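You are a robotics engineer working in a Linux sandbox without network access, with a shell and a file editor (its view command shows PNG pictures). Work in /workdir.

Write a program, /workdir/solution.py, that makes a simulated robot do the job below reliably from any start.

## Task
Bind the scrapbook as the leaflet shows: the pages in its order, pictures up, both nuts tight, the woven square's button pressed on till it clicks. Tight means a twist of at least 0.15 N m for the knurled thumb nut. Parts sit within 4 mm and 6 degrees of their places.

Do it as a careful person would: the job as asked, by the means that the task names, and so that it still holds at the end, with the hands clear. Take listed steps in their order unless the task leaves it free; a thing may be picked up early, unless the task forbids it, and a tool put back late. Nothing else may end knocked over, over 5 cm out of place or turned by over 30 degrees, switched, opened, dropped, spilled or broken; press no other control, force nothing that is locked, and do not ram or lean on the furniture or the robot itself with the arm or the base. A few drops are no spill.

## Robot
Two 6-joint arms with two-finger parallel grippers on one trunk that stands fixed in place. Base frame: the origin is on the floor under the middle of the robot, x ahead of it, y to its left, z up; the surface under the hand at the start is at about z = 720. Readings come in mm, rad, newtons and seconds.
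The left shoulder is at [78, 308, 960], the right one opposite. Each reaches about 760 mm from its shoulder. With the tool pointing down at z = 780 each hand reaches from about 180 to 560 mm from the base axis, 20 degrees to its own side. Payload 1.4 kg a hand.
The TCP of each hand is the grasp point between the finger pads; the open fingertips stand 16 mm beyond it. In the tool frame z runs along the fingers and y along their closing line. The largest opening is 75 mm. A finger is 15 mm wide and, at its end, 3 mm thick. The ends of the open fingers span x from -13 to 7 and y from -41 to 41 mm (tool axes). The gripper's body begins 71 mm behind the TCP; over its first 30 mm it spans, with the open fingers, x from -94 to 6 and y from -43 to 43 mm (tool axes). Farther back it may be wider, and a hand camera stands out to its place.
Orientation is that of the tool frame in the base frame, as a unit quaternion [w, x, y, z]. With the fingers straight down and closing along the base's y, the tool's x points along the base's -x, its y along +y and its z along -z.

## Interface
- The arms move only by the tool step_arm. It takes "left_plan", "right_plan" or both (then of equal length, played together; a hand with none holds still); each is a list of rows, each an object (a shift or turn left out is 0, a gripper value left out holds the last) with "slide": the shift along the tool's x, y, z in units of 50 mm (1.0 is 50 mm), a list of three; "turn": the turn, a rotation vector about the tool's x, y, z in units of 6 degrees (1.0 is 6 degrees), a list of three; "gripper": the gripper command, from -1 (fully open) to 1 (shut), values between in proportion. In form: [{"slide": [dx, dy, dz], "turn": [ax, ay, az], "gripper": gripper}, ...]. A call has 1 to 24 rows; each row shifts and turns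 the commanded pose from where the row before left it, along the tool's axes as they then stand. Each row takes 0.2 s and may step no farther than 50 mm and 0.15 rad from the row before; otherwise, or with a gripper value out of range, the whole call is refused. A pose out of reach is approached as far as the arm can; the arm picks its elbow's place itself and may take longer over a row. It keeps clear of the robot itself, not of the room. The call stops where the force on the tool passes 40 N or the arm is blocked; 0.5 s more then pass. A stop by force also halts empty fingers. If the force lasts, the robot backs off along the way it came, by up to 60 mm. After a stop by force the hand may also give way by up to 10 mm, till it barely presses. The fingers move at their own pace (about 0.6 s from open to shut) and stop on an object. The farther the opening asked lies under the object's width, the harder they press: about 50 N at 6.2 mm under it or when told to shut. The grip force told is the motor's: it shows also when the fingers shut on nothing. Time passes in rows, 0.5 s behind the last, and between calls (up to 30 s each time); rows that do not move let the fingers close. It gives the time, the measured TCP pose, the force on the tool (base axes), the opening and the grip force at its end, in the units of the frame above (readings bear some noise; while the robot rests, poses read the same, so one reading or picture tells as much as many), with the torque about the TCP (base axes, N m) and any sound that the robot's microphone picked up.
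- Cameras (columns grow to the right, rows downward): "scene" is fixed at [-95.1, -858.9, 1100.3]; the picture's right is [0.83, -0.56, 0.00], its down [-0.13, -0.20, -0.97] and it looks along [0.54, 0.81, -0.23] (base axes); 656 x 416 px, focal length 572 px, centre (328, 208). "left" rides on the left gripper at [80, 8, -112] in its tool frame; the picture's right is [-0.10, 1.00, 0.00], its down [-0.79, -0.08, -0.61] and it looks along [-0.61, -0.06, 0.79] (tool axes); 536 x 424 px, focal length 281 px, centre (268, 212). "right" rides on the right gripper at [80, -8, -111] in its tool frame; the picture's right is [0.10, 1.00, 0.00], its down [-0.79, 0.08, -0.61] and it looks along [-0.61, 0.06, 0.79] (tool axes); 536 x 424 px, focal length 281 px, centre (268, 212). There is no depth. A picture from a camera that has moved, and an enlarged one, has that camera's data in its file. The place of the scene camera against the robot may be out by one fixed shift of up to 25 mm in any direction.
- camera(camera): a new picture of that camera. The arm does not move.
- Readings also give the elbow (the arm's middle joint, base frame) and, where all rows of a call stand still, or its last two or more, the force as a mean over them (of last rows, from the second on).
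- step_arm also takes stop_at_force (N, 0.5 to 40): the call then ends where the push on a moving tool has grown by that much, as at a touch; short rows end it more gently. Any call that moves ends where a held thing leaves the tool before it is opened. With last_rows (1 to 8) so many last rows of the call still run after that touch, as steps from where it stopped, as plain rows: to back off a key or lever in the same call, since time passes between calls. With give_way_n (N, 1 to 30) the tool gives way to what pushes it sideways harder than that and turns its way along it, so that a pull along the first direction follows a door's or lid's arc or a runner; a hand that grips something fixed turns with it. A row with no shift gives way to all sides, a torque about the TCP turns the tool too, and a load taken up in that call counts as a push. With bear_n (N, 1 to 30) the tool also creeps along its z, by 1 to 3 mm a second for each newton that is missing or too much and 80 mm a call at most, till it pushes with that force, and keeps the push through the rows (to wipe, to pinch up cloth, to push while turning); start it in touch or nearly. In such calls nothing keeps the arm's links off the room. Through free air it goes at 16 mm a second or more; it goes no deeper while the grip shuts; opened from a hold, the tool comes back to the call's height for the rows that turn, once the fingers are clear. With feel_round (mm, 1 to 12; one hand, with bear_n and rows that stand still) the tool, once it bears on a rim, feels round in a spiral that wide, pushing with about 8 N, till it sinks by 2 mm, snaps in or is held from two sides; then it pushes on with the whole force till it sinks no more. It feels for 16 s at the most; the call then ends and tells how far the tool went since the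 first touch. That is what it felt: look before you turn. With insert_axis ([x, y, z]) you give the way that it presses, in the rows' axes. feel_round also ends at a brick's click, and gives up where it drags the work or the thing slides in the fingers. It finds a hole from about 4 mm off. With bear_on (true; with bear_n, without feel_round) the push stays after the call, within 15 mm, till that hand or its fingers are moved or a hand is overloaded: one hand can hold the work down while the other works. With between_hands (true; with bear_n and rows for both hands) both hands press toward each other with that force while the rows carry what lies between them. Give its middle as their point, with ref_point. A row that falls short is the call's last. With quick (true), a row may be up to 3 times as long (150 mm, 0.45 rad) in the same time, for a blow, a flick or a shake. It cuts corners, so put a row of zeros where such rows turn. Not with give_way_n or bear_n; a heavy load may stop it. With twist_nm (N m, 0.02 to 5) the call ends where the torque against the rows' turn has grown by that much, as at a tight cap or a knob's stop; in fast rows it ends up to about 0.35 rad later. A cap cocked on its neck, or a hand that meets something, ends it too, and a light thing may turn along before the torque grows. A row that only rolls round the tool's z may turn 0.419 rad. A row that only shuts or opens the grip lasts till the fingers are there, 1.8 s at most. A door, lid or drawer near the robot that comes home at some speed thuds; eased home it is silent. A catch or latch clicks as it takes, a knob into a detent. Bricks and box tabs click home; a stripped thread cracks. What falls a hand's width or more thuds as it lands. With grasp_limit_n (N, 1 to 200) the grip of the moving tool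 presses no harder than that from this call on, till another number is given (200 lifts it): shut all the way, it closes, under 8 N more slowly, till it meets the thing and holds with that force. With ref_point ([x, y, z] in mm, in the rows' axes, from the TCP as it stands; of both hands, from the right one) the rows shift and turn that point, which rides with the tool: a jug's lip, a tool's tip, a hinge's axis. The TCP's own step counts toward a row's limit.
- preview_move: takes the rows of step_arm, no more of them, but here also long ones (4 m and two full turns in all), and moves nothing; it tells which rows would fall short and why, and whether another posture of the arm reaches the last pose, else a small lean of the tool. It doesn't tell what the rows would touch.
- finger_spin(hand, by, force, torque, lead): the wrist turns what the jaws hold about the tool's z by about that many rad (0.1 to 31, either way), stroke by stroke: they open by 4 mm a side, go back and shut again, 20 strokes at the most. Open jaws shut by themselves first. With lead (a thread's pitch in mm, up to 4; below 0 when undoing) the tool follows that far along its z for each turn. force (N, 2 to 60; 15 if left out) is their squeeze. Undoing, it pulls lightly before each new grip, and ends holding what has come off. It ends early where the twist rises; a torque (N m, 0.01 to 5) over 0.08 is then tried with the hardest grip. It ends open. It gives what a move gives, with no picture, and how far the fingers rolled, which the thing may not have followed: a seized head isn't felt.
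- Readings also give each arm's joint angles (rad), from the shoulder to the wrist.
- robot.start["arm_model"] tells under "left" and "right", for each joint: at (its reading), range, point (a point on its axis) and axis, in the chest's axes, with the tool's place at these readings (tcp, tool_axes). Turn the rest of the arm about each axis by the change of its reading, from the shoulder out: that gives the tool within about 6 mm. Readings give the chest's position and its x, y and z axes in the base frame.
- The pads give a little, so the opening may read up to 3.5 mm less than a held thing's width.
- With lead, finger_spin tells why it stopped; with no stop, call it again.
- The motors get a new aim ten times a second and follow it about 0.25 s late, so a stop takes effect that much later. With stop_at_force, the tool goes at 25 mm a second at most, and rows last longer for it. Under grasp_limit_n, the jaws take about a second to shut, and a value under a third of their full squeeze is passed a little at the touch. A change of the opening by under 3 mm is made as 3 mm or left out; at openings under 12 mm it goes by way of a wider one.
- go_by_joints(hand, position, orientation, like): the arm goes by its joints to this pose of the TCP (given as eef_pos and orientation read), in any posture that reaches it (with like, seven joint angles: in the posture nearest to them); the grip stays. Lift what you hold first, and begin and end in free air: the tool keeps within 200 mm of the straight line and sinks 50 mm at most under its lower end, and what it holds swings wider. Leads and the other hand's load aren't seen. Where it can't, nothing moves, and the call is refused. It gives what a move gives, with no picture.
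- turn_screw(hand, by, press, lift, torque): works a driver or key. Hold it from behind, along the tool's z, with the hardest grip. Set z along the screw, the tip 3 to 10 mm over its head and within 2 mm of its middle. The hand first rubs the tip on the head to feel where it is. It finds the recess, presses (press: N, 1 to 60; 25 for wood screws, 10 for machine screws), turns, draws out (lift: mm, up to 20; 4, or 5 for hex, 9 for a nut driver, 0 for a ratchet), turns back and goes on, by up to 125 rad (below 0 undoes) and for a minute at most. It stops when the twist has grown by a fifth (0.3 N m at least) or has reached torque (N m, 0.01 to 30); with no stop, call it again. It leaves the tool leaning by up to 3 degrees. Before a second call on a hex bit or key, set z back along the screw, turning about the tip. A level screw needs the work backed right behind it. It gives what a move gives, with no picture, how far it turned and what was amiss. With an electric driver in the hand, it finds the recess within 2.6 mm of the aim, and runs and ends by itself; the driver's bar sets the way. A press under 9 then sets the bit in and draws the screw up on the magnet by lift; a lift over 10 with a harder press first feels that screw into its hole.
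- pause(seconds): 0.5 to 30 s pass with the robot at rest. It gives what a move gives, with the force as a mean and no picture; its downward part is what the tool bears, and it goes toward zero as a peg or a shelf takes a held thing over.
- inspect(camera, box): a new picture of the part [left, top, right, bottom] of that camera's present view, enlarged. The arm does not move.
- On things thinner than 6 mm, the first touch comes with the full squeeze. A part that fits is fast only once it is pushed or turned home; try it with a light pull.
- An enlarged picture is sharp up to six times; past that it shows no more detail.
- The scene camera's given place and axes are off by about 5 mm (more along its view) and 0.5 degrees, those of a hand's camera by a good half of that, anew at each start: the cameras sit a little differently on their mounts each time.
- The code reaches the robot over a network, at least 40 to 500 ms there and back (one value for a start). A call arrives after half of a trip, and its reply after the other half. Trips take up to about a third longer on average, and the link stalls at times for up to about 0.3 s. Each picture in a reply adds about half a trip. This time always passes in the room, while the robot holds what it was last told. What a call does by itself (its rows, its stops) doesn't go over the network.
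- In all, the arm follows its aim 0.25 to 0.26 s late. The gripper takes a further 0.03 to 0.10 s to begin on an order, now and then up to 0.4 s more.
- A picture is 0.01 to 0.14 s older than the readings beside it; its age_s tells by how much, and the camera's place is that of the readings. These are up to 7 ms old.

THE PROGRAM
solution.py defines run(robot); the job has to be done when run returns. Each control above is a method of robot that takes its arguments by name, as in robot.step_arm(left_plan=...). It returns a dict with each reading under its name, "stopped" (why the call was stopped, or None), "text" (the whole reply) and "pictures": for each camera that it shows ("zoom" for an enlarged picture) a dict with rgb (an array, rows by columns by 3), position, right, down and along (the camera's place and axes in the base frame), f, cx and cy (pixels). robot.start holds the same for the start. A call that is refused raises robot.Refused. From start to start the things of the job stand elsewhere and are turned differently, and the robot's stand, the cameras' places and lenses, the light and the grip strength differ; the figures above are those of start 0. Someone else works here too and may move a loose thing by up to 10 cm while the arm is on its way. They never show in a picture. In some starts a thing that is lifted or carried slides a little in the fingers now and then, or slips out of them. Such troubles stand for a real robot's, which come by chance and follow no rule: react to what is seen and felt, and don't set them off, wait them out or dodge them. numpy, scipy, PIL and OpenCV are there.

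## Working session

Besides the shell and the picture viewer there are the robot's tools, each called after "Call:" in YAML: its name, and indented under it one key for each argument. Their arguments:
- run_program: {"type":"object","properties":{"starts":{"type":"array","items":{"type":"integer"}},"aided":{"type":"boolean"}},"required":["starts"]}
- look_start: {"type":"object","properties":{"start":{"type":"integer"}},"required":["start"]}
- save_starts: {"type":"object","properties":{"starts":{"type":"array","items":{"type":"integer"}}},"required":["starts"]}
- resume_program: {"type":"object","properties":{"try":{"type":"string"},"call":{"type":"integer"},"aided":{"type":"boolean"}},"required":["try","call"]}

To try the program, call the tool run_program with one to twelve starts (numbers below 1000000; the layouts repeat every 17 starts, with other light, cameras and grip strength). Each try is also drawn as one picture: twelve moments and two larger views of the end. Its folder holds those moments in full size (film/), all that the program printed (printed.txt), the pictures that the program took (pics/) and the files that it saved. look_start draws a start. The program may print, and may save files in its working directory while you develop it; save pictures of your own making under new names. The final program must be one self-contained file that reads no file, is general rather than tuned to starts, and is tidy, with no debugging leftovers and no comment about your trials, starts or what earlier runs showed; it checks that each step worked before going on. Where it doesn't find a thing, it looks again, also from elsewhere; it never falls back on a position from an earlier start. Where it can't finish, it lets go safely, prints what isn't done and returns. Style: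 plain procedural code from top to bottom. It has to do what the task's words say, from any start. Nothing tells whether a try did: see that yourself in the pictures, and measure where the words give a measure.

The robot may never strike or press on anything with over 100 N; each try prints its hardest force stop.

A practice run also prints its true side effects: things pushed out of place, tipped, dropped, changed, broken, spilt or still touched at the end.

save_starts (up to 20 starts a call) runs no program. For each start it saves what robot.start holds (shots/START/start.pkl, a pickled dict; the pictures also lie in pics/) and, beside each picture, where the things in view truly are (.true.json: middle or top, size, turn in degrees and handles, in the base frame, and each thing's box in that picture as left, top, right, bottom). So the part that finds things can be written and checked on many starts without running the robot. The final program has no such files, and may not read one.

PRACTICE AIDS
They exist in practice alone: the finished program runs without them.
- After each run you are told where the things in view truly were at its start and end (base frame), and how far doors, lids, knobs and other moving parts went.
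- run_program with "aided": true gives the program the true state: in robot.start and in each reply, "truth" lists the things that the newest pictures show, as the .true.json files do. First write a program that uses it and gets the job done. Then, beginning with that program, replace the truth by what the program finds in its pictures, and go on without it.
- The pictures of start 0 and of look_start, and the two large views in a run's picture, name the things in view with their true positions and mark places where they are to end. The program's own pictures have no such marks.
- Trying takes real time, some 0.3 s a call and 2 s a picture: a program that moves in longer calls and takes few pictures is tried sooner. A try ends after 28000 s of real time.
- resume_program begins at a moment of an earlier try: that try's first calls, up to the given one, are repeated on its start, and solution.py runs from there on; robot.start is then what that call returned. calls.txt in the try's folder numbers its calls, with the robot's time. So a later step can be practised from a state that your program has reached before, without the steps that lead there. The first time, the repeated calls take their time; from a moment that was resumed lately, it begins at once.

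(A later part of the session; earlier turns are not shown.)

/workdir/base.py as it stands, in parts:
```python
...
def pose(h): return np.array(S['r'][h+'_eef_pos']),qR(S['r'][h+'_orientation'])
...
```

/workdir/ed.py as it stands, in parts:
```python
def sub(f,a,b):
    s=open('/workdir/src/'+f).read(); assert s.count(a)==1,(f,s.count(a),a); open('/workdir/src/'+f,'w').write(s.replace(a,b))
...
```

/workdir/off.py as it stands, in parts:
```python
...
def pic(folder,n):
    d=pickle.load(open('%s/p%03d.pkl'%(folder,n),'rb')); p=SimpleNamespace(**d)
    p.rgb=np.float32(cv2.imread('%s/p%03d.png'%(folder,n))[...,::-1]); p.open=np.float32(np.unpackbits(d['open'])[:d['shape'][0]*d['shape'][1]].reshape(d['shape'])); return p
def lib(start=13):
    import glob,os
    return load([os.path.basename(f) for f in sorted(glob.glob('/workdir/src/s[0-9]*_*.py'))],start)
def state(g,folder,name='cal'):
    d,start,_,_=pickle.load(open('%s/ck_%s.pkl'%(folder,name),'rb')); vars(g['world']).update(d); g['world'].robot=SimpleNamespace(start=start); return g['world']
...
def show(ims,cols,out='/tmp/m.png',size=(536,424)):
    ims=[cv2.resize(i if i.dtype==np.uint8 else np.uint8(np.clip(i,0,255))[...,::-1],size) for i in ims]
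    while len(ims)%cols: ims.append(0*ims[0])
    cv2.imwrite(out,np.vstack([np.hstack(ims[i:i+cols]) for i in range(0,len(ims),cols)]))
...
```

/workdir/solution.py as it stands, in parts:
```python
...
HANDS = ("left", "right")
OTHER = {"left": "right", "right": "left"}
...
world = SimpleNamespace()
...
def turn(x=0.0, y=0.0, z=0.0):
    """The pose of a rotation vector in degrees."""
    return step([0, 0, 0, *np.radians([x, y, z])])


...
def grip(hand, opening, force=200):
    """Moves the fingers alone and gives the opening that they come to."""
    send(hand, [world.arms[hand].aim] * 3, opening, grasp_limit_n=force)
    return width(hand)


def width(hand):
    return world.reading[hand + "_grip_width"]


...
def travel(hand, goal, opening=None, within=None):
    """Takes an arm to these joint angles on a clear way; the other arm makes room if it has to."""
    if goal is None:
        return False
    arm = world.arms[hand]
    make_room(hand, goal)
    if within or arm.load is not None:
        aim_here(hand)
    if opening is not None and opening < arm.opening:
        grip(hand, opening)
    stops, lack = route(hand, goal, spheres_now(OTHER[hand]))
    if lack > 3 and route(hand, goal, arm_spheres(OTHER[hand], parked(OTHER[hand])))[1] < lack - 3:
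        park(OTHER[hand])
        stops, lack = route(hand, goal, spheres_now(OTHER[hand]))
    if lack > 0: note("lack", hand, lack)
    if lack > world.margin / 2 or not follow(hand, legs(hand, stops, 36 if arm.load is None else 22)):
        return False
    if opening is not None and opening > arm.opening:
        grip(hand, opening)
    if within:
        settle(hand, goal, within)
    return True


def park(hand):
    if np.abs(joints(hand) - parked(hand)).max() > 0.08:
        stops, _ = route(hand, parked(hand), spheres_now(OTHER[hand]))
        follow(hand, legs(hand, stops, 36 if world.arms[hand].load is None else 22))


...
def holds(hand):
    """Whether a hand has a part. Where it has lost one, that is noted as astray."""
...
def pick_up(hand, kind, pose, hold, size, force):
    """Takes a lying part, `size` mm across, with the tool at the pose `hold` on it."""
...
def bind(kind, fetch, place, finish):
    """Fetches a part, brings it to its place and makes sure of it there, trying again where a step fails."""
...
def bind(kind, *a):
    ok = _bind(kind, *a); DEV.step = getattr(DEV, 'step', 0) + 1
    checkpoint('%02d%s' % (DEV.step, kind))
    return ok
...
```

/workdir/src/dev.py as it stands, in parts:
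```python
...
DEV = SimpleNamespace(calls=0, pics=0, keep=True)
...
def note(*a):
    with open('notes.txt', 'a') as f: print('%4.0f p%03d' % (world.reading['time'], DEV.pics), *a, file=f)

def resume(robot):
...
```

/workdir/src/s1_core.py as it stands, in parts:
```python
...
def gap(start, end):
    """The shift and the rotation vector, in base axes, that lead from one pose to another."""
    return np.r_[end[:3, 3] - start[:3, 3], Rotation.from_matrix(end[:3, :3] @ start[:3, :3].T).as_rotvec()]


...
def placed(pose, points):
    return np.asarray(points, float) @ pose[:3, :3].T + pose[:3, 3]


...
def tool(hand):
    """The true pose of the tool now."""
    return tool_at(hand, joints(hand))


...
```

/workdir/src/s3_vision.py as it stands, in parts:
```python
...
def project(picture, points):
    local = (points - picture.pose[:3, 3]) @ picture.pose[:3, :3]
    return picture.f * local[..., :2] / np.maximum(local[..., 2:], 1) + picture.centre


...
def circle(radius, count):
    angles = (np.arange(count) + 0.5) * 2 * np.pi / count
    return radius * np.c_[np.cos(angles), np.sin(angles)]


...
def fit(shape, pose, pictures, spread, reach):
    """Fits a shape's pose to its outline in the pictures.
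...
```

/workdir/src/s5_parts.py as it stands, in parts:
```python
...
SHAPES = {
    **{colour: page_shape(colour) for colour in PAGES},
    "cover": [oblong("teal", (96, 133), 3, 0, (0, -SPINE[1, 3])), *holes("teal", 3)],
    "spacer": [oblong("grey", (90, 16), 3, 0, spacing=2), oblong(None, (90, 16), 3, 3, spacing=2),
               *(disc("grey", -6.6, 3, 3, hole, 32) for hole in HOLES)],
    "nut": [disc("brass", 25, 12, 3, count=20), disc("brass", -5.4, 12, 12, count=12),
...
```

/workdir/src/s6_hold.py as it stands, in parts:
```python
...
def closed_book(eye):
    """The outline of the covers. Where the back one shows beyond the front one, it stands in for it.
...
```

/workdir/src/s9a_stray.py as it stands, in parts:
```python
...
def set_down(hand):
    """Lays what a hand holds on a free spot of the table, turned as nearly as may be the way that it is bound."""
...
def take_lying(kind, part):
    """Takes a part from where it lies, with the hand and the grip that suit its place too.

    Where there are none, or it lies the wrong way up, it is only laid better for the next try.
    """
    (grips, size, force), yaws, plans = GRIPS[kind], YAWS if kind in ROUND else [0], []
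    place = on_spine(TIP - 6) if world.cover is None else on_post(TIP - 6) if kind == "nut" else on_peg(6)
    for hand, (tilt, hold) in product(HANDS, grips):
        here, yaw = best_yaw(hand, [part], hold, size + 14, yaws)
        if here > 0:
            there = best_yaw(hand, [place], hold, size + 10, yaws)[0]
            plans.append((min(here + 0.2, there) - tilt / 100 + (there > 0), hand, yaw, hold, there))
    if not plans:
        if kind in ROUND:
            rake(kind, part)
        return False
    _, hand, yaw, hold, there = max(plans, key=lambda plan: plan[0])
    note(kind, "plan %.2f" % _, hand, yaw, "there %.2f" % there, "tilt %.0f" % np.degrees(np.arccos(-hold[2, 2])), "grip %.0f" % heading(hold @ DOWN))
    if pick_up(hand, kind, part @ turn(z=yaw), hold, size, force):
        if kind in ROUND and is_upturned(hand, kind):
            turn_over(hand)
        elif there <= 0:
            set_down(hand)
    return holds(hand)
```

```bash
cd /workdir && for d in runs/036_start*; do echo "== $d: $(grep -c -- '---- ' $d/notes.txt) attempts; rubs $(grep -c ' rub ' $d/notes.txt); dips $(grep -c ' dip ' $d/notes.txt); doubts $(grep -c doubt $d/notes.txt); $(grep -- '---- ' $d/notes.txt | awk '{printf "%s@%s ", substr($4,1,3), $1}')"; done; cat off.py
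```

```text
== runs/036_start136: 15 attempts; rubs 18; dips 30; doubts 0; red@149 spa@212 ora@277 spa@361 yel@412 spa@488 gre@536 spa@621 pur@670 spa@747 cov@804 nut@948 nut@1450 squ@1932 but@1984 
== runs/036_start137: 15 attempts; rubs 6; dips 28; doubts 0; red@137 spa@197 ora@248 spa@323 yel@371 spa@440 gre@491 spa@596 pur@653 spa@728 cov@782 nut@871 nut@1336 squ@1807 but@1848 
== runs/036_start138: 15 attempts; rubs 6; dips 19; doubts 1; red@146 spa@222 ora@282 spa@363 yel@426 spa@505 gre@568 spa@653 pur@712 spa@790 cov@861 nut@984 nut@1567 squ@2240 but@2294 
== runs/036_start139: 15 attempts; rubs 6; dips 41; doubts 0; red@168 spa@242 ora@295 spa@378 yel@431 spa@511 gre@614 spa@706 pur@806 spa@885 cov@950 nut@1065 nut@1595 squ@2120 but@2167 
== runs/036_start140: 16 attempts; rubs 18; dips 19; doubts 5; red@144 spa@211 ora@266 spa@342 yel@396 spa@470 gre@522 spa@598 pur@649 spa@727 cov@778 nut@900 nut@935 nut@1444 squ@1999 but@2054 
== runs/036_start141: 15 attempts; rubs 12; dips 27; doubts 0; red@154 spa@216 ora@267 spa@336 yel@427 spa@496 gre@550 spa@660 pur@715 spa@783 cov@840 nut@953 nut@1411 squ@1872 but@1908 
== runs/036_start143: 15 attempts; rubs 0; dips 23; doubts 1; red@156 spa@221 ora@273 spa@342 yel@394 spa@466 gre@514 spa@583 pur@653 spa@722 cov@770 nut@856 nut@1337 squ@1858 but@1906 
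== runs/036_start145: 16 attempts; rubs 18; dips 29; doubts 0; red@155 spa@225 ora@296 spa@376 yel@456 spa@517 gre@566 spa@635 pur@699 spa@760 cov@815 nut@937 nut@1428 nut@1490 squ@1973 but@2019 
== runs/036_start148: 15 attempts; rubs 6; dips 29; doubts 0; red@161 spa@229 ora@286 spa@351 yel@415 spa@481 gre@536 spa@603 pur@658 spa@725 cov@787 nut@904 nut@1406 squ@1967 but@2016 
== runs/036_start152: 21 attempts; rubs 18; dips 22; doubts 5; red@170 spa@249 ora@315 spa@405 yel@473 spa@590 gre@651 spa@739 pur@799 spa@887 cov@942 nut@1100 nut@1722 nut@1773 nut@1856 nut@1946 nut@2034 nut@2123 nut@2212 nut@2301 nut@2390 
import sys,pickle,numpy as np
from types import SimpleNamespace
def load(files,start=13):
    g={}
    exec(''.join(open('/workdir/src/'+f).read() for f in files),g)
    st=pickle.load(open('/workdir/shots/%d/start.pkl'%start,'rb'))
    w=g['world']; w.robot=SimpleNamespace(start=st,go_by_joints=lambda **k:st,Refused=KeyError); w.reading=st; w.arms={h:g['make_arm'](h) for h in g['HANDS']}
    np.set_printoptions(precision=2,suppress=True,linewidth=200)
    return g
import cv2
def pic(folder,n):
    d=pickle.load(open('%s/p%03d.pkl'%(folder,n),'rb')); p=SimpleNamespace(**d)
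    p.rgb=np.float32(cv2.imread('%s/p%03d.png'%(folder,n))[...,::-1]); p.open=np.float32(np.unpackbits(d['open'])[:d['shape'][0]*d['shape'][1]].reshape(d['shape'])); return p
def lib(start=13):
    import glob,os
    return load([os.path.basename(f) for f in sorted(glob.glob('/workdir/src/s[0-9]*_*.py'))],start)
def state(g,folder,name='cal'):
    d,start,_,_=pickle.load(open('%s/ck_%s.pkl'%(folder,name),'rb')); vars(g['world']).update(d); g['world'].robot=SimpleNamespace(start=start); return g['world']
def overlay(g,p,shape,pose,reach=1.0,im=None):
    im=np.uint8(np.clip(p.rgb,0,255))[...,::-1].copy() if im is None else im
    for part in shape:
        P,A,F,C=g['trace'](part,pose,p,reach)
        for u,v,c in zip(g['project'](p,P),g['project'](p,P+A*F[:,None]),C):
            cv2.circle(im,tuple(np.int32((u-.5)*16).tolist()),12,(255,255,255),-1,cv2.LINE_AA,4)
            if c>.3: cv2.circle(im,tuple(np.int32((v-.5)*16).tolist()),12,(0,0,255),-1,cv2.LINE_AA,4)
    return im
def rect(g,p,pose,xr,yr,res=0.2):
    xs=np.arange(xr[0],xr[1],res)+res/2; ys=np.arange(yr[1],yr[0],-res)-res/2
    X,Y=np.meshgrid(xs,ys); P=g['placed'](pose,np.stack([X,Y,0*X],-1)); uv=g['project'](p,P)
    return g['pixels_at'](p.rgb,uv),g['pixels_at'](p.open,uv)
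def ruled(im,xr,yr,res=0.2,stepmm=10):
    im=np.uint8(np.clip(im,0,255))[...,::-1].copy()
    for x in range(int(np.ceil(xr[0]/stepmm))*stepmm,int(xr[1]),stepmm):
        u=int(round((x-xr[0])/res)); cv2.line(im,(u,0),(u,8),(255,255,255),1); cv2.putText(im,str(x),(u-8,20),0,.35,(255,255,255),1)
        for y in range(int(np.ceil(yr[0]/stepmm))*stepmm,int(yr[1]),stepmm):
            v=int(round((yr[1]-y)/res)); cv2.circle(im,(u,v),1,(255,255,255),-1)
    for y in range(int(np.ceil(yr[0]/stepmm))*stepmm,int(yr[1]),stepmm):
        v=int(round((yr[1]-y)/res)); cv2.putText(im,str(y),(2,v+4),0,.35,(255,255,255),1)
    return im
def recal(g,f):
    """old dataset -> new calibration"""
    w=state(g,f); old=w.book; S=[]; w.reading=w.robot.start
    for h in g['HANDS']:
        a=w.arms[h]; a.base=np.eye(4); a.offsets=a.errors[:6]; a.give=a.errors[6:9]; a.lens=g['step'](a.errors[9:])
    import glob
    P=[pic(f,n+1) for n in range(len(glob.glob(f+'/p*.pkl')))]
    for p in P[:-16]:
        if p.f<400: continue
        p.pose=g['true_camera'](p.hand,p.read); B,sh=g['fit']([g['BACK_COVER']],old,[p],(5,5,5,2,2,2),4); B,sh=g['fit'](g['BOOK'],B,[p],(15,15,15,4,4,4),2.5)
        if sh>.5: S.append((p.hand,p.read,np.linalg.inv(p.pose)@B))
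    w.errors=np.zeros(42); g['calibrate'](S)
    for p in P: p.pose=g['true_camera'](p.hand,p.read)
    print(f,len(S),w.book[:3,3],g['heading'](w.book),np.sqrt((w.misses**2).mean(0)))
    return w,P
def show(ims,cols,out='/tmp/m.png',size=(536,424)):
    ims=[cv2.resize(i if i.dtype==np.uint8 else np.uint8(np.clip(i,0,255))[...,::-1],size) for i in ims]
    while len(ims)%cols: ims.append(0*ims[0])
    cv2.imwrite(out,np.vstack([np.hstack(ims[i:i+cols]) for i in range(0,len(ims),cols)]))
def bundle(g,model,v,S,P,its=4,reach=1.2,spread=(8,8,8,3,3,3)):
    """fit dimensions v of model(v) to pictures S with poses P"""
    v=np.array(v,float); outline=g['outline']
    for it in range(its):
        sh=model(v); A=[];b=[]; alt=[model(v+1e-3*np.eye(len(v))[j]) for j in range(len(v))]; shares=[]
        for i,p in enumerate(S):
            P[i],share=g['fit'](sh,P[i],[p],spread,reach); shares.append(share); rows=[];F=[];C=[]
            for k,part in enumerate(sh):
                pts,ac=outline(part,P[i],p.pose[:3,3]); t=g['trace'](part,P[i],p,reach)
                if not len(t[0]): continue
                idx=[np.abs(pts-q).sum(1).argmin() for q in t[0]]
                d=[((outline(m[k],P[i],p.pose[:3,3])[0]-pts)*ac).sum(1)[idx]/1e-3 if len(m[k].points)==len(pts) else np.zeros(len(idx)) for m in alt]
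                rows.append(np.c_[np.array(d).T,t[1],np.cross(t[0]-P[i][:3,3],t[1])]);F.append(t[2]);C.append(t[3])
            R=np.vstack(rows);F=np.concatenate(F);C=np.concatenate(C); w=np.sqrt(C/(1+(F/(reach/2))**2)**2)
            R=R*w[:,None];F=F*w; Q,_=np.linalg.qr(R[:,-6:]); A.append(R[:,:-6]-Q@(Q.T@R[:,:-6])); b.append(F-Q@(Q.T@F))
        A=np.vstack(A);b=np.concatenate(b); v=v+np.linalg.solve(A.T@A+.3*np.eye(len(v)),A.T@b)
    print(v,'rms %.3f share %.2f'%(b.std(),np.mean(shares))); return v
```

```bash
cd /workdir && awk '$1>=900 && $1<=965' runs/036_start140/notes.txt | cut -c1-160; echo; awk '$1>=1470 && $1<=1530' runs/036_start145/notes.txt | cut -c1-200; echo; grep -h -A1 -E "(nut|button) plan" runs/036_start*/notes.txt | grep near | cut -c1-100; awk '$1>=1835 && $1<=1890' runs/036_start143/notes.txt | cut -c1-160
```

```text
 900 p171 laid 0.82 [ 1.14  0.06 -0.94  0.12  0.26  0.79]
 900 p172 checkpoint 11cover call 515
 900 p172 ---- nut
 909 p174 nut score 0.76 share 0.83 [-94.19  74.41 -17.59   0.05  -0.01  -0.  ]
 909 p174 nut plan 1.90 right -30 there 1.00 tilt 10 grip 0
 923 p176   near 0.90 [ 0.59 -1.69 -0.66  0.1   0.04  0.  ]
 926 p176 out of reach ['row 1 (row 1: the arm would meet the other arm; short by 5.0 mm and 0.017 rad)']
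 928 p176 out of reach ['row 4 (row 4: the arm would meet the other arm; short by 4.0 mm and 0.0 rad)']
 931 p176   grip nut 0.0 40.2
 935 p176 ---- nut
 945 p178 nut score 0.75 share 0.84 [-94.5   73.84 -17.7    0.04  -0.01  -0.  ]
 945 p178 nut plan 1.90 right 60 there 1.00 tilt 10 grip 0
 954 p180   near 0.90 [ 1.23 -0.69 -1.2  -0.07  0.05  0.  ]
 960 p180   grip nut 23.2 52.2
 962 p182   upright 0.89 upturned 0.60

1472 p229 nut score 0.76 share 0.88 [-75.41 347.07 -16.78  -0.     0.    -0.  ]
1472 p229 nut plan 1.85 left -10 there 1.00 tilt 15 grip 0
1480 p231   near 0.90 [ 1.46  0.89  0.82  0.17 -0.02  0.  ]
1488 p231   grip nut 23.3 57.1
1490 p231 stopped: stopped in row 8 (left hand): the held thing left the tool; the commanded pose is now the measured one
1490 p231 LOST left 0.0 23.3
1490 p231 ---- nut
1494 p233 nut score 0.80 share 0.85 [-74.68 346.72 -17.47   0.06  -0.05   0.  ]
1494 p233 nut plan 1.85 left -20 there 1.00 tilt 15 grip 0
1504 p235   near 0.91 [ 1.33 -0.13  1.4   0.14 -0.02  0.  ]
1511 p235   grip nut 23.6 56.7
1513 p237   upright 0.88 upturned 0.58
1520 p239   bearings 0.86 left [-82.  63. 168.] [ 0.88 -0.06 -0.25 -0.07  0.02  0.04]
1520 p240 post 0.57 [-0.01 -0.07 -0.  ] 0.1965611600262103
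1522 p241   bearings 0.78 left [-82.  63. 162.] [ 0.59 -0.21 -0.46 -0.1   0.01  0.07]
1522 p242   seen 0.86 [28.37  3.62 53.33  0.39  0.49 -0.07] moved [1.4  2.79 0.82]
1522 p243   bearings 0.78 left [-82.  63. 162.] [ 0.6  -0.17 -0.37 -0.08 -0.02  0.08]
1522 p244   seen 0.86 [28.36  3.66 53.21  0.67  0.56 -0.07] moved [-0.02  0.04 -0.12]
1527 p245   bearings 0.65 left [-84.  61. 142.] [-0.43  0.36  0.35  0.66 -0.19  0.02]
1527 p246   seen 0.86 [27.5   0.38 32.75 -0.18  0.23 -0.03] moved [ 0.45  0.14 -0.44]
1527 p246   dip 0 [0 0] [0. 0. 0.] [0.1 2.  3.7]

 965 p190   near 0.92 [ 2.04  0.09 -0.16 -0.04 -0.01  0.  ]
1466 p230   near 0.92 [ 2.57  0.01  0.53 -0.03 -0.04 -0.  ]
2014 p292   near 0.82 [ 6.55 -1.52  4.54  0.04  0.02  0.  ]
 889 p184   near 0.91 [ 1.18  1.52 -0.71 -0.06  0.03  0.  ]
1354 p224   near 0.91 [ 4.4   3.15  2.55 -0.03 -0.07 -0.  ]
1867 p278   near 0.82 [ 2.87  2.02  0.59  0.06 -0.02  0.  ]
1012 p172   near 0.92 [ 0.54  0.28 -0.45 -0.08  0.   -0.  ]
1626 p220   near 0.92 [ 1.42 -2.79  0.44  0.23  0.05  0.  ]
2331 p280   near 0.06 [-0.11 -2.36 -0.83 -0.    0.01  0.  ]
1086 p193   near 0.92 [ 0.41 -1.51  0.9  -0.03 -0.01 -0.  ]
1624 p235   near 0.91 [ 1.04  0.29  1.24  0.08 -0.05  0.  ]
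2187 p287   near 0.83 [ 1.44  0.28 -0.59 -0.04  0.   -0.  ]
 923 p176   near 0.90 [ 0.59 -1.69 -0.66  0.1   0.04  0.  ]
 954 p180   near 0.90 [ 1.23 -0.69 -1.2  -0.07  0.05  0.  ]
1474 p222   near 0.91 [ 1.38  2.17 -0.7   0.09  0.    0.  ]
2101 p288   near 0.83 [ 3.34 -1.47 -0.09  0.06  0.05  0.  ]
 972 p189   near 0.90 [2.7  2.06 0.07 0.08 0.12 0.  ]
1427 p229   near 0.92 [5.87 2.25 1.82 0.07 0.   0.  ]
1923 p283   near 0.83 [2.21 1.1  0.02 0.04 0.04 0.  ]
 878 p174   near 0.91 [-0.74 -0.09 -1.22 -0.09  0.03 -0.  ]
1358 p215   near 0.78 [ 0.57  0.19 -1.2  -0.1  -0.04 -0.  ]
1931 p271   near 0.83 [ 1.83  0.93 -1.    0.02  0.04  0.  ]
 967 p186   near 0.91 [-0.69 -0.15  0.15  0.03  0.    0.  ]
1480 p231   near 0.90 [ 1.46  0.89  0.82  0.17 -0.02  0.  ]
1504 p235   near 0.91 [ 1.33 -0.13  1.4   0.14 -0.02  0.  ]
2044 p292   near 0.83 [ 0.92 -2.   -0.    0.03  0.02  0.  ]
 932 p174   near 0.91 [-2.02  0.67 -0.25  0.06 -0.03  0.  ]
1441 p214   near 0.91 [-1.58 -1.09  0.31 -0.02  0.06  0.  ]
2043 p280   near 0.80 [ 1.55  1.69 -0.19  0.01 -0.02  0.  ]
1128 p182   near 0.92 [ 0.58 -0.78 -0.46 -0.08 -0.   -0.  ]
1756 p231   near 0.20 [ 0.32 -0.75  0.43  0.   -0.01  0.  ]
1841 p248 stopped: stopped in row 22 (left hand): the held thing left the tool; the commanded pose is now the measured one
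1848 p249   nut 0.84 [27.58  2.04 29.37 -0.13 -0.04 -0.  ]
1854 p249   tighten -8 friction 0.057 [0.28 0.22 0.31]
1858 p250   bearings 0.62 left [-35. -22. 173.] [ 0.76  1.41  0.24 -0.14  0.05  0.08]
1858 p251 nut end 0.85 [-0.21 -0.    0.31 -0.11 -0.12 -0.  ]
1858 p251 checkpoint 13nut call 1083
1858 p251 ---- square
1867 p253 square score 0.83 share 0.85 [-80.27 288.6   -2.88  -0.03   0.03   5.83]
1867 p253 square plan 1.74 left 0 there 1.00 tilt 25 grip 0
1876 p255   near 0.91 [ 0.72  0.61 -1.15  0.07 -0.26  0.09]
1884 p255   grip square 53.7 4.8
```

```bash
cd /workdir && cat > an34.py <<'E'
from off import *
g=lib(0); f='runs/036_start152'; w=state(g,f,'12nut'); globals().update({k:g[k] for k in 'fit closed_book placed gap inv SHAPES shift line_up tool_at joints tool'.split()})
for n in (228,230,232):
    p=pic(f,n); w.reading=p.reading
    eye=placed(inv(w.book),p.pose[:3,3])
    shape=[s for s in closed_book(eye) if len(s.points)]
    seen,share=fit(shape,w.book,[p],(3,3,1,.5,.5,.6),6)
    print(n,p.hand,eye,share,gap(w.book,seen)*[1,1,1,57,57,57], 'tool', gap(w.book,tool(p.hand))[:3])
print(gap(w.book,w.cover)*[1,1,1,57,57,57])
E
python3 an34.py; grep -n "" runs/036_start152/calls.txt | awk -F'[ :]+' '$0 ~ /17[4-7][0-9]\./' | cut -c1-200 | head -40
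```

```text
228 right [-11.45 -75.09 230.31] 0.6 [ 3.71 -1.03 -1.3  -0.46  0.19  1.03] tool [ 26.4  -25.21 111.08]
230 right [-38.25  -3.53 108.49] 0.7956989247311828 [ 5.28  0.5   0.4  -0.88 -0.05  1.17] tool [74.02 29.97 41.65]
232 right [-37.51 -12.34 233.61] 0.7785714285714286 [ 1.7   0.61  1.1  -0.47 -0.15  1.25] tool [ -5.8   43.21 115.33]
[-0.26 51.72 25.85  0.    0.   -0.05]
823:823 1744.1 s go_by_joints
824:824 1745.8 s step_arm
825:825 1751.2 s step_arm
826:826 1752.4 s step_arm
827:827 1753.6 s step_arm
828:828 1754.7 s step_arm
829:829 1755.8 s step_arm
830:830 1756.2 s camera
831:831 1756.9 s inspect
832:832 1758.9 s step_arm
833:833 1760.0 s step_arm
834:834 1761.2 s step_arm
835:835 1763.2 s step_arm
836:836 1764.3 s step_arm
837:837 1765.4 s step_arm
838:838 1766.7 s step_arm
839:839 1768.0 s step_arm
840:840 1769.7 s step_arm
841:841 1772.6 s step_arm
842:842 1778.8 s step_arm
```

```bash
cd /workdir && cat > an35.py <<'E'
from off import *
g=lib(0); f='runs/036_start152'; w=state(g,f,'12nut'); globals().update({k:g[k] for k in 'fit closed_book placed gap inv SHAPES shift line_up tool_at joints tool project'.split()})
ims=[]
for n in range(228,243):
    p=pic(f,n)
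    if p.f>400: continue
    eye=placed(inv(w.book),p.pose[:3,3]); u=project(p,placed(w.book,[72,32,-10]))
    print(n,p.hand,eye,u,[ (placed(inv(w.book),t['centre']),t.get('tilt')) for t in (p.truth or []) if 'nut' in t['name']])
    if 20<u[0]<516 and 20<u[1]<404:
        im=cv2.warpAffine(np.uint8(np.clip(p.rgb,0,255))[...,::-1].copy(),np.array([[5,0,268-5*u[0]],[0,5,212-5*u[1]]]),(536,424),flags=cv2.INTER_CUBIC); cv2.putText(im,str(n),(5,15),0,.5,(0,255,255),1); cv2.circle(im,(268,212),3,(0,0,255)); ims.append(im)
show(ims,3,size=(400,316))
E
python3 an35.py
```

```text
228 right [-11.45 -75.09 230.31] [269.07 204.27] []
230 right [-38.25  -3.53 108.49] [286.85 121.12] []
232 right [-37.51 -12.34 233.61] [278.04 112.98] []
233 right [-10.55 -73.47 232.64] [276.46 202.89] []
235 left [ -0.09 177.8  228.13] [279.78 222.15] []
236 right [ -40.25 -114.12  255.65] [181.23 249.84] []
237 right [-144.8   -30.08  258.83] [89.3 84.3] []
238 left [-145.02  142.36  255.93] [468.18  92.13] []
239 left [ 28.33 302.   230.82] [259.95 357.36] []
240 right [-221.37 -122.44  256.43] [ 19.98 191.31] []
242 left [-140.66  284.57  259.97] [443.65 293.29] []
```

View /tmp/m.png

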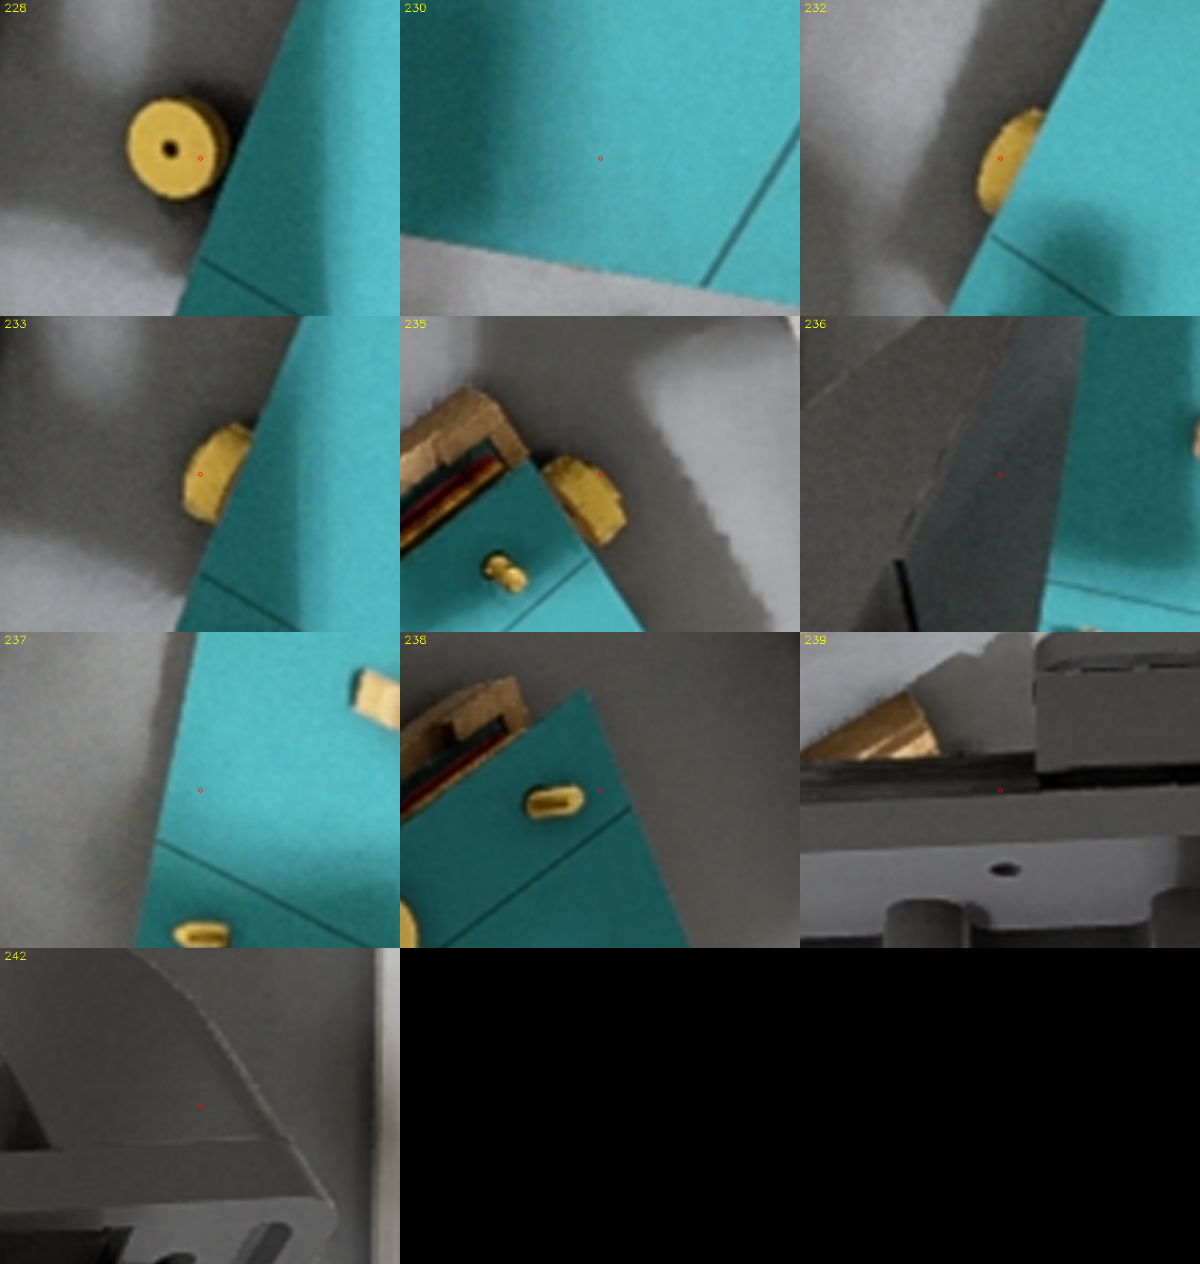

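```bash
cd /workdir && cat > /tmp/e.py <<'E'
from ed import *
sub('src/s9a_stray.py', '''    if pick_up(hand, kind, part @ turn(z=yaw), hold, size, force):''', '''    park(OTHER[hand])
    if pick_up(hand, kind, part @ turn(z=yaw), hold, size, force):''')
E
cat ed.py; PYTHONPATH=. python3 /tmp/e.py
cat > mkdev.sh <<'E'
#!/bin/bash
# test builds load their harness from other files, so that they can never stand for the finished program
cd /workdir; cat $(ls src/s[0-9]*_*.py | LC_ALL=C sort) > solution.py
echo "exec(open('/workdir/src/dev.py').read() + open('/workdir/src/$1').read())" >> solution.py; python3 -m py_compile solution.py
E
chmod +x mkdev.sh
cat > src/t_rdrop.py <<'E'
import re
DEV.slip = None
_send2 = send
def drop(hand):
    DEV.slip = None
    note('SLIP at', placed(inv(world.book), tool(hand)[:3, 3]))
    grip(hand, width(hand) + 6); world.robot.pause(seconds=1); grip(hand, 0)
    return False
def send(hand, aims, opening=None, **options):
    if DEV.slip is None or world.arms[hand].load is None or opening is not None:
        return _send2(hand, aims, opening, **options)
    if len(aims) < DEV.slip:
        DEV.slip -= len(aims)
        return _send2(hand, aims, opening, **options)
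    n, DEV.slip = DEV.slip, None
    _send2(hand, aims[:n], **options)
    return drop(hand)
def thread_on(hand, kind, *a, **k):
    if not holds(hand): return False
    if DEV.slip is not None: return drop(hand)
    raise StopIteration(hand)
_find_loose = find_loose
def find_loose(kind):
    pose = _find_loose(kind)
    note('TRUTH', [(placed(inv(world.book), t['centre']).round(), t['tilt']) for t in DEV.truth or [] if kind in t['name']], None if pose is None else placed(inv(world.book), pose[:3, 3]).round())
    return pose
def run(robot):
    resume(robot); world.sounds = ''
    dice = np.random.default_rng(int(world.reading['time']) + SEED)
    kinds = ['nut', 'button'] * 5
    while kinds:
        kind = kinds.pop(0)
        DEV.slip, t = int(dice.integers(4, 36)), world.reading['time']
        try:
            bind(kind, take_round, *((place_nut, screw_down) if kind == 'nut' else (place_button, button_sits)))
            print(kind, 'LOST', int(t)); kinds = [k for k in kinds if k != kind]; DEV.slip = None
        except StopIteration as stop:
            print(kind, 'ok', int(t), int(world.reading['time'] - t))
            spots = free_spots(); k = int(dice.integers(8)); DEV.free = spots[k:] + spots[:k]
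            set_down(stop.value); DEV.free = None
    for hand in HANDS: park(hand)
_free_spots = free_spots
def free_spots(): return getattr(DEV, 'free', None) or _free_spots()
SEED = 0
E
./mkdev.sh t_drop.py; tail -2 solution.py; grep -h "11cover" runs/036_start{136,141,138}/notes.txt
```

```text
def sub(f,a,b):
    s=open('/workdir/src/'+f).read(); assert s.count(a)==1,(f,s.count(a),a); open('/workdir/src/'+f,'w').write(s.replace(a,b))
def between(f,a,b,new):
    s=open('/workdir/src/'+f).read(); i=s.index(a); j=s.index(b,i) if b else len(s); open('/workdir/src/'+f,'w').write(s[:i]+new+s[j:])
    print("Not done: " + ", ".join(names) + "." if steps else "The scrapbook is bound.")
exec(open('/workdir/src/dev.py').read() + open('/workdir/src/t_drop.py').read())
 948 p186 checkpoint 11cover call 531
 953 p185 checkpoint 11cover call 559
 984 p167 checkpoint 11cover call 510Traceback (most recent call last):
  File "/tmp/e.py", line 2, in <module>
    sub('src/s9a_stray.py', '''    if pick_up(hand, kind, part @ turn(z=yaw), hold, size, force):''', '''    park(OTHER[hand])
    ~~~^^^^^^^^^^^^^^^^^^^^^^^^^^^^^^^^^^^^^^^^^^^^^^^^^^^^^^^^^^^^^^^^^^^^^^^^^^^^^^^^^^^^^^^^^^^^^^^^^^^^^^^^^^^^^^^^^^^^^^^
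        if pick_up(hand, kind, part @ turn(z=yaw), hold, size, force):''')
        ^^^^^^^^^^^^^^^^^^^^^^^^^^^^^^^^^^^^^^^^^^^^^^^^^^^^^^^^^^^^^^^^^^
  File "/workdir/ed.py", line 2, in sub
    s=open('/workdir/src/'+f).read(); assert s.count(a)==1,(f,s.count(a),a); open('/workdir/src/'+f,'w').write(s.replace(a,b))
      ~~~~^^^^^^^^^^^^^^^^^^^
FileNotFoundError: [Errno 2] No such file or directory: '/workdir/src/src/s9a_stray.py'
```

Call:
run_program:
  starts: [1,5,12,8]
  aided: true

```text
start 1: the program ran to its end; ended at 461 s after 239 calls; force stops 0; side effects: none; picture: runs/037_start1/film.png
truly, at the start (base frame, mm): red scrapbook page middle [416.0, -308.0, 797.0], turned 180.0 degrees; spine spacer middle [385.0, 220.0, 735.0], turned -91.0 degrees; spine spacer middle [385.0, 176.0, 735.0], turned -90.0 degrees; yellow scrapbook page middle [332.0, -308.0, 797.0], turned -180.0 degrees; spine spacer middle [385.0, 132.0, 735.0], turned -89.0 degrees; green scrapbook page middle [374.0, -308.0, 797.0], turned -180.0 degrees; spine spacer middle [378.0, 81.0, 735.0], turned -92.0 degrees; purple scrapbook page middle [290.0, -308.0, 797.0], turned -180.0 degrees; spine spacer middle [385.0, 44.0, 735.0], turned -90.0 degrees; scrapbook front cover middle [455.0, -308.0, 792.0], turned -180.0 degrees; woven square middle [270.0, 197.0, 737.0], turned -86.0 degrees; wooden button middle [465.0, 230.0, 725.0], turned -165.0 degrees; knurled thumb nut middle [259.0, 16.0, 726.0], turned -52.0 degrees; knurled thumb nut middle [558.0, 247.0, 726.0], turned 136.0 degrees; scrapbook back cover middle [345.0, -83.0, 756.0], turned -90.0 degrees; scrapbook leaflet middle [593.0, -84.0, 853.0], turned -89.0 degrees
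truly, at the end (base frame, mm): red scrapbook page middle [341.0, -95.0, 747.0], turned -88.0 degrees; spine spacer middle [385.0, 220.0, 735.0], turned -91.0 degrees; orange scrapbook page middle [248.0, -308.0, 797.0], turned -180.0 degrees; spine spacer middle [385.0, 176.0, 735.0], turned -90.0 degrees; yellow scrapbook page middle [332.0, -308.0, 797.0], turned -180.0 degrees; spine spacer middle [385.0, 132.0, 735.0], turned -89.0 degrees; green scrapbook page middle [374.0, -308.0, 797.0], turned -180.0 degrees; spine spacer middle [378.0, 81.0, 735.0], turned -92.0 degrees; purple scrapbook page middle [290.0, -308.0, 797.0], turned -180.0 degrees; spine spacer middle [385.0, 44.0, 735.0], turned -90.0 degrees; scrapbook front cover middle [455.0, -308.0, 792.0], turned -180.0 degrees; woven square middle [270.0, 197.0, 737.0], turned -86.0 degrees; wooden button middle [465.0, 230.0, 725.0], turned -165.0 degrees; knurled thumb nut middle [259.0, 16.0, 726.0], turned -52.0 degrees; knurled thumb nut middle [558.0, 247.0, 726.0], turned 136.0 degrees; short stem middle [390.0, -448.0, 771.0], turned -90.0 degrees
red False t 448 slip left None

start 5: the program ran to its end; ended at 429 s after 223 calls; force stops 0; side effects: none; picture: runs/037_start5/film.png
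truly, at the start (base frame, mm): red scrapbook page middle [516.0, -158.0, 797.0], turned 180.0 degrees; spine spacer middle [485.0, 370.0, 735.0], turned -91.0 degrees; orange scrapbook page middle [348.0, -158.0, 797.0], turned 180.0 degrees; spine spacer middle [485.0, 326.0, 735.0], turned -90.0 degrees; yellow scrapbook page middle [432.0, -158.0, 797.0], turned 180.0 degrees; spine spacer middle [485.0, 282.0, 735.0], turned -89.0 degrees; green scrapbook page middle [474.0, -158.0, 797.0], turned -180.0 degrees; spine spacer middle [485.0, 238.0, 735.0], turned -91.0 degrees; purple scrapbook page middle [390.0, -158.0, 797.0], turned -180.0 degrees; spine spacer middle [485.0, 194.0, 735.0], turned -90.0 degrees; scrapbook front cover middle [555.0, -158.0, 792.0], turned 180.0 degrees; woven square middle [365.0, 346.0, 737.0], turned -83.0 degrees; wooden button middle [374.0, 256.0, 725.0], turned 109.0 degrees; knurled thumb nut middle [550.0, 20.0, 726.0], turned 8.0 degrees; knurled thumb nut middle [364.0, 67.0, 726.0], turned 7.0 degrees; long stem middle [490.0, -448.0, 791.0], turned -90.0 degrees
truly, at the end (base frame, mm): red scrapbook page middle [446.0, 58.0, 742.0], turned -89.0 degrees; spine spacer middle [485.0, 370.0, 735.0], turned -91.0 degrees; orange scrapbook page middle [445.0, 58.0, 747.0], turned -89.0 degrees; spine spacer middle [446.0, 118.0, 743.0], turned -89.0 degrees; yellow scrapbook page middle [432.0, -158.0, 797.0], turned 180.0 degrees; spine spacer middle [444.0, 120.0, 747.0], turned -90.0 degrees; green scrapbook page middle [474.0, -158.0, 797.0], turned -180.0 degrees; spine spacer middle [485.0, 238.0, 735.0], turned -91.0 degrees; purple scrapbook page middle [390.0, -158.0, 797.0], turned -180.0 degrees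; spine spacer middle [485.0, 194.0, 735.0], turned -90.0 degrees; scrapbook front cover middle [555.0, -158.0, 792.0], turned 180.0 degrees; woven square middle [365.0, 346.0, 737.0], turned -83.0 degrees; wooden button middle [374.0, 256.0, 725.0], turned 109.0 degrees; knurled thumb nut middle [550.0, 20.0, 726.0], turned 8.0 degrees; knurled thumb nut middle [364.0, 67.0, 726.0], turned 7.0 degrees; yellow bead middle [330.0, -413.0, 727.0], turned 0.0 degrees
red True t 221 slip left 7
spacer True t 281 slip left 9
orange True t 364 slip left None
spacer True t 417 slip left 13

start 12: the program ran to its end; ended at 404 s after 242 calls; force stops 0; side effects: none; picture: runs/037_start12/film.png
truly, at the start (base frame, mm): red scrapbook page middle [566.0, -208.0, 797.0], turned 180.0 degrees; spine spacer middle [535.0, 320.0, 735.0], turned -91.0 degrees; orange scrapbook page middle [398.0, -208.0, 797.0], turned 180.0 degrees; spine spacer middle [535.0, 276.0, 735.0], turned -90.0 degrees; yellow scrapbook page middle [482.0, -208.0, 797.0], turned 180.0 degrees; spine spacer middle [535.0, 232.0, 735.0], turned -89.0 degrees; green scrapbook page middle [524.0, -208.0, 797.0], turned -180.0 degrees; spine spacer middle [535.0, 188.0, 735.0], turned -91.0 degrees; purple scrapbook page middle [440.0, -208.0, 797.0], turned -180.0 degrees; spine spacer middle [535.0, 144.0, 735.0], turned -90.0 degrees; scrapbook front cover middle [605.0, -208.0, 792.0], turned 180.0 degrees; woven square middle [416.0, 297.0, 737.0], turned -94.0 degrees; wooden button middle [450.0, 189.0, 725.0], turned 65.0 degrees; knurled thumb nut middle [344.0, 124.0, 726.0], turned 32.0 degrees; knurled thumb nut middle [351.0, -96.0, 726.0], turned 84.0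 degrees; yellow bead middle [380.0, -513.0, 727.0], turned 0.0 degrees
truly, at the end (base frame, mm): red scrapbook page middle [496.0, 9.0, 742.0], turned -89.0 degrees; spine spacer middle [535.0, 320.0, 735.0], turned -91.0 degrees; orange scrapbook page middle [495.0, 8.0, 747.0], turned -89.0 degrees; spine spacer middle [494.0, 68.0, 743.0], turned -90.0 degrees; yellow scrapbook page middle [482.0, -208.0, 797.0], turned 180.0 degrees; spine spacer middle [535.0, 232.0, 735.0], turned -89.0 degrees; green scrapbook page middle [524.0, -208.0, 797.0], turned -180.0 degrees; spine spacer middle [535.0, 188.0, 735.0], turned -91.0 degrees; purple scrapbook page middle [440.0, -208.0, 797.0], turned -180.0 degrees; spine spacer middle [494.0, 69.0, 747.0], turned -90.0 degrees; scrapbook front cover middle [605.0, -208.0, 792.0], turned 180.0 degrees; woven square middle [416.0, 297.0, 737.0], turned -94.0 degrees; wooden button middle [450.0, 189.0, 725.0], turned 65.0 degrees; knurled thumb nut middle [344.0, 124.0, 726.0], turned 32.0 degrees; knurled thumb nut middle [351.0, -96.0, 726.0], turned 84.0 degrees; yellow bead middle [380.0, -413.0, 727.0], turned 0.0 degrees
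red True t 204 slip left None
spacer True t 268 slip left None
orange True t 340 slip left None
spacer True t 392 slip left 9

start 8: the program ran to its end; ended at 376 s after 224 calls; force stops 0; side effects: none; picture: runs/037_start8/film.png
truly, at the start (base frame, mm): red scrapbook page middle [516.0, -308.0, 797.0], turned 180.0 degrees; spine spacer middle [485.0, 220.0, 735.0], turned -91.0 degrees; orange scrapbook page middle [348.0, -308.0, 797.0], turned 180.0 degrees; spine spacer middle [485.0, 176.0, 735.0], turned -90.0 degrees; yellow scrapbook page middle [432.0, -308.0, 797.0], turned 180.0 degrees; spine spacer middle [485.0, 132.0, 735.0], turned -89.0 degrees; green scrapbook page middle [474.0, -308.0, 797.0], turned -180.0 degrees; spine spacer middle [485.0, 88.0, 735.0], turned -91.0 degrees; purple scrapbook page middle [390.0, -308.0, 797.0], turned -180.0 degrees; spine spacer middle [485.0, 44.0, 735.0], turned -90.0 degrees; scrapbook front cover middle [555.0, -308.0, 792.0], turned 180.0 degrees; woven square middle [370.0, 197.0, 737.0], turned -86.0 degrees; wooden button middle [299.0, 124.0, 725.0], turned -170.0 degrees; knurled thumb nut middle [463.0, 259.0, 726.0], turned 29.0 degrees; knurled thumb nut middle [307.0, -38.0, 726.0], turned -162.0 degrees; yellow bead middle [330.0, -563.0, 727.0], turned 0.0 degrees
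truly, at the end (base frame, mm): red scrapbook page middle [445.0, -91.0, 742.0], turned -90.0 degrees; spine spacer middle [485.0, 220.0, 735.0], turned -91.0 degrees; orange scrapbook page middle [446.0, -91.0, 747.0], turned -89.0 degrees; spine spacer middle [444.0, -32.0, 743.0], turned -90.0 degrees; yellow scrapbook page middle [432.0, -308.0, 797.0], turned 180.0 degrees; spine spacer middle [485.0, 132.0, 735.0], turned -89.0 degrees; green scrapbook page middle [474.0, -308.0, 797.0], turned -180.0 degrees; spine spacer middle [485.0, 88.0, 735.0], turned -91.0 degrees; purple scrapbook page middle [390.0, -308.0, 797.0], turned -180.0 degrees; spine spacer middle [444.0, -30.0, 747.0], turned -91.0 degrees; scrapbook front cover middle [555.0, -308.0, 792.0], turned 180.0 degrees; woven square middle [370.0, 197.0, 737.0], turned -86.0 degrees; wooden button middle [299.0, 124.0, 725.0], turned -170.0 degrees; knurled thumb nut middle [463.0, 259.0, 726.0], turned 29.0 degrees; knurled thumb nut middle [307.0, -38.0, 726.0], turned -162.0 degrees; yellow bead middle [330.0, -513.0, 727.0], turned 0.0 degrees
red True t 178 slip left None
spacer True t 229 slip left 3
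orange True t 318 slip left None
spacer True t 369 slip left None
```

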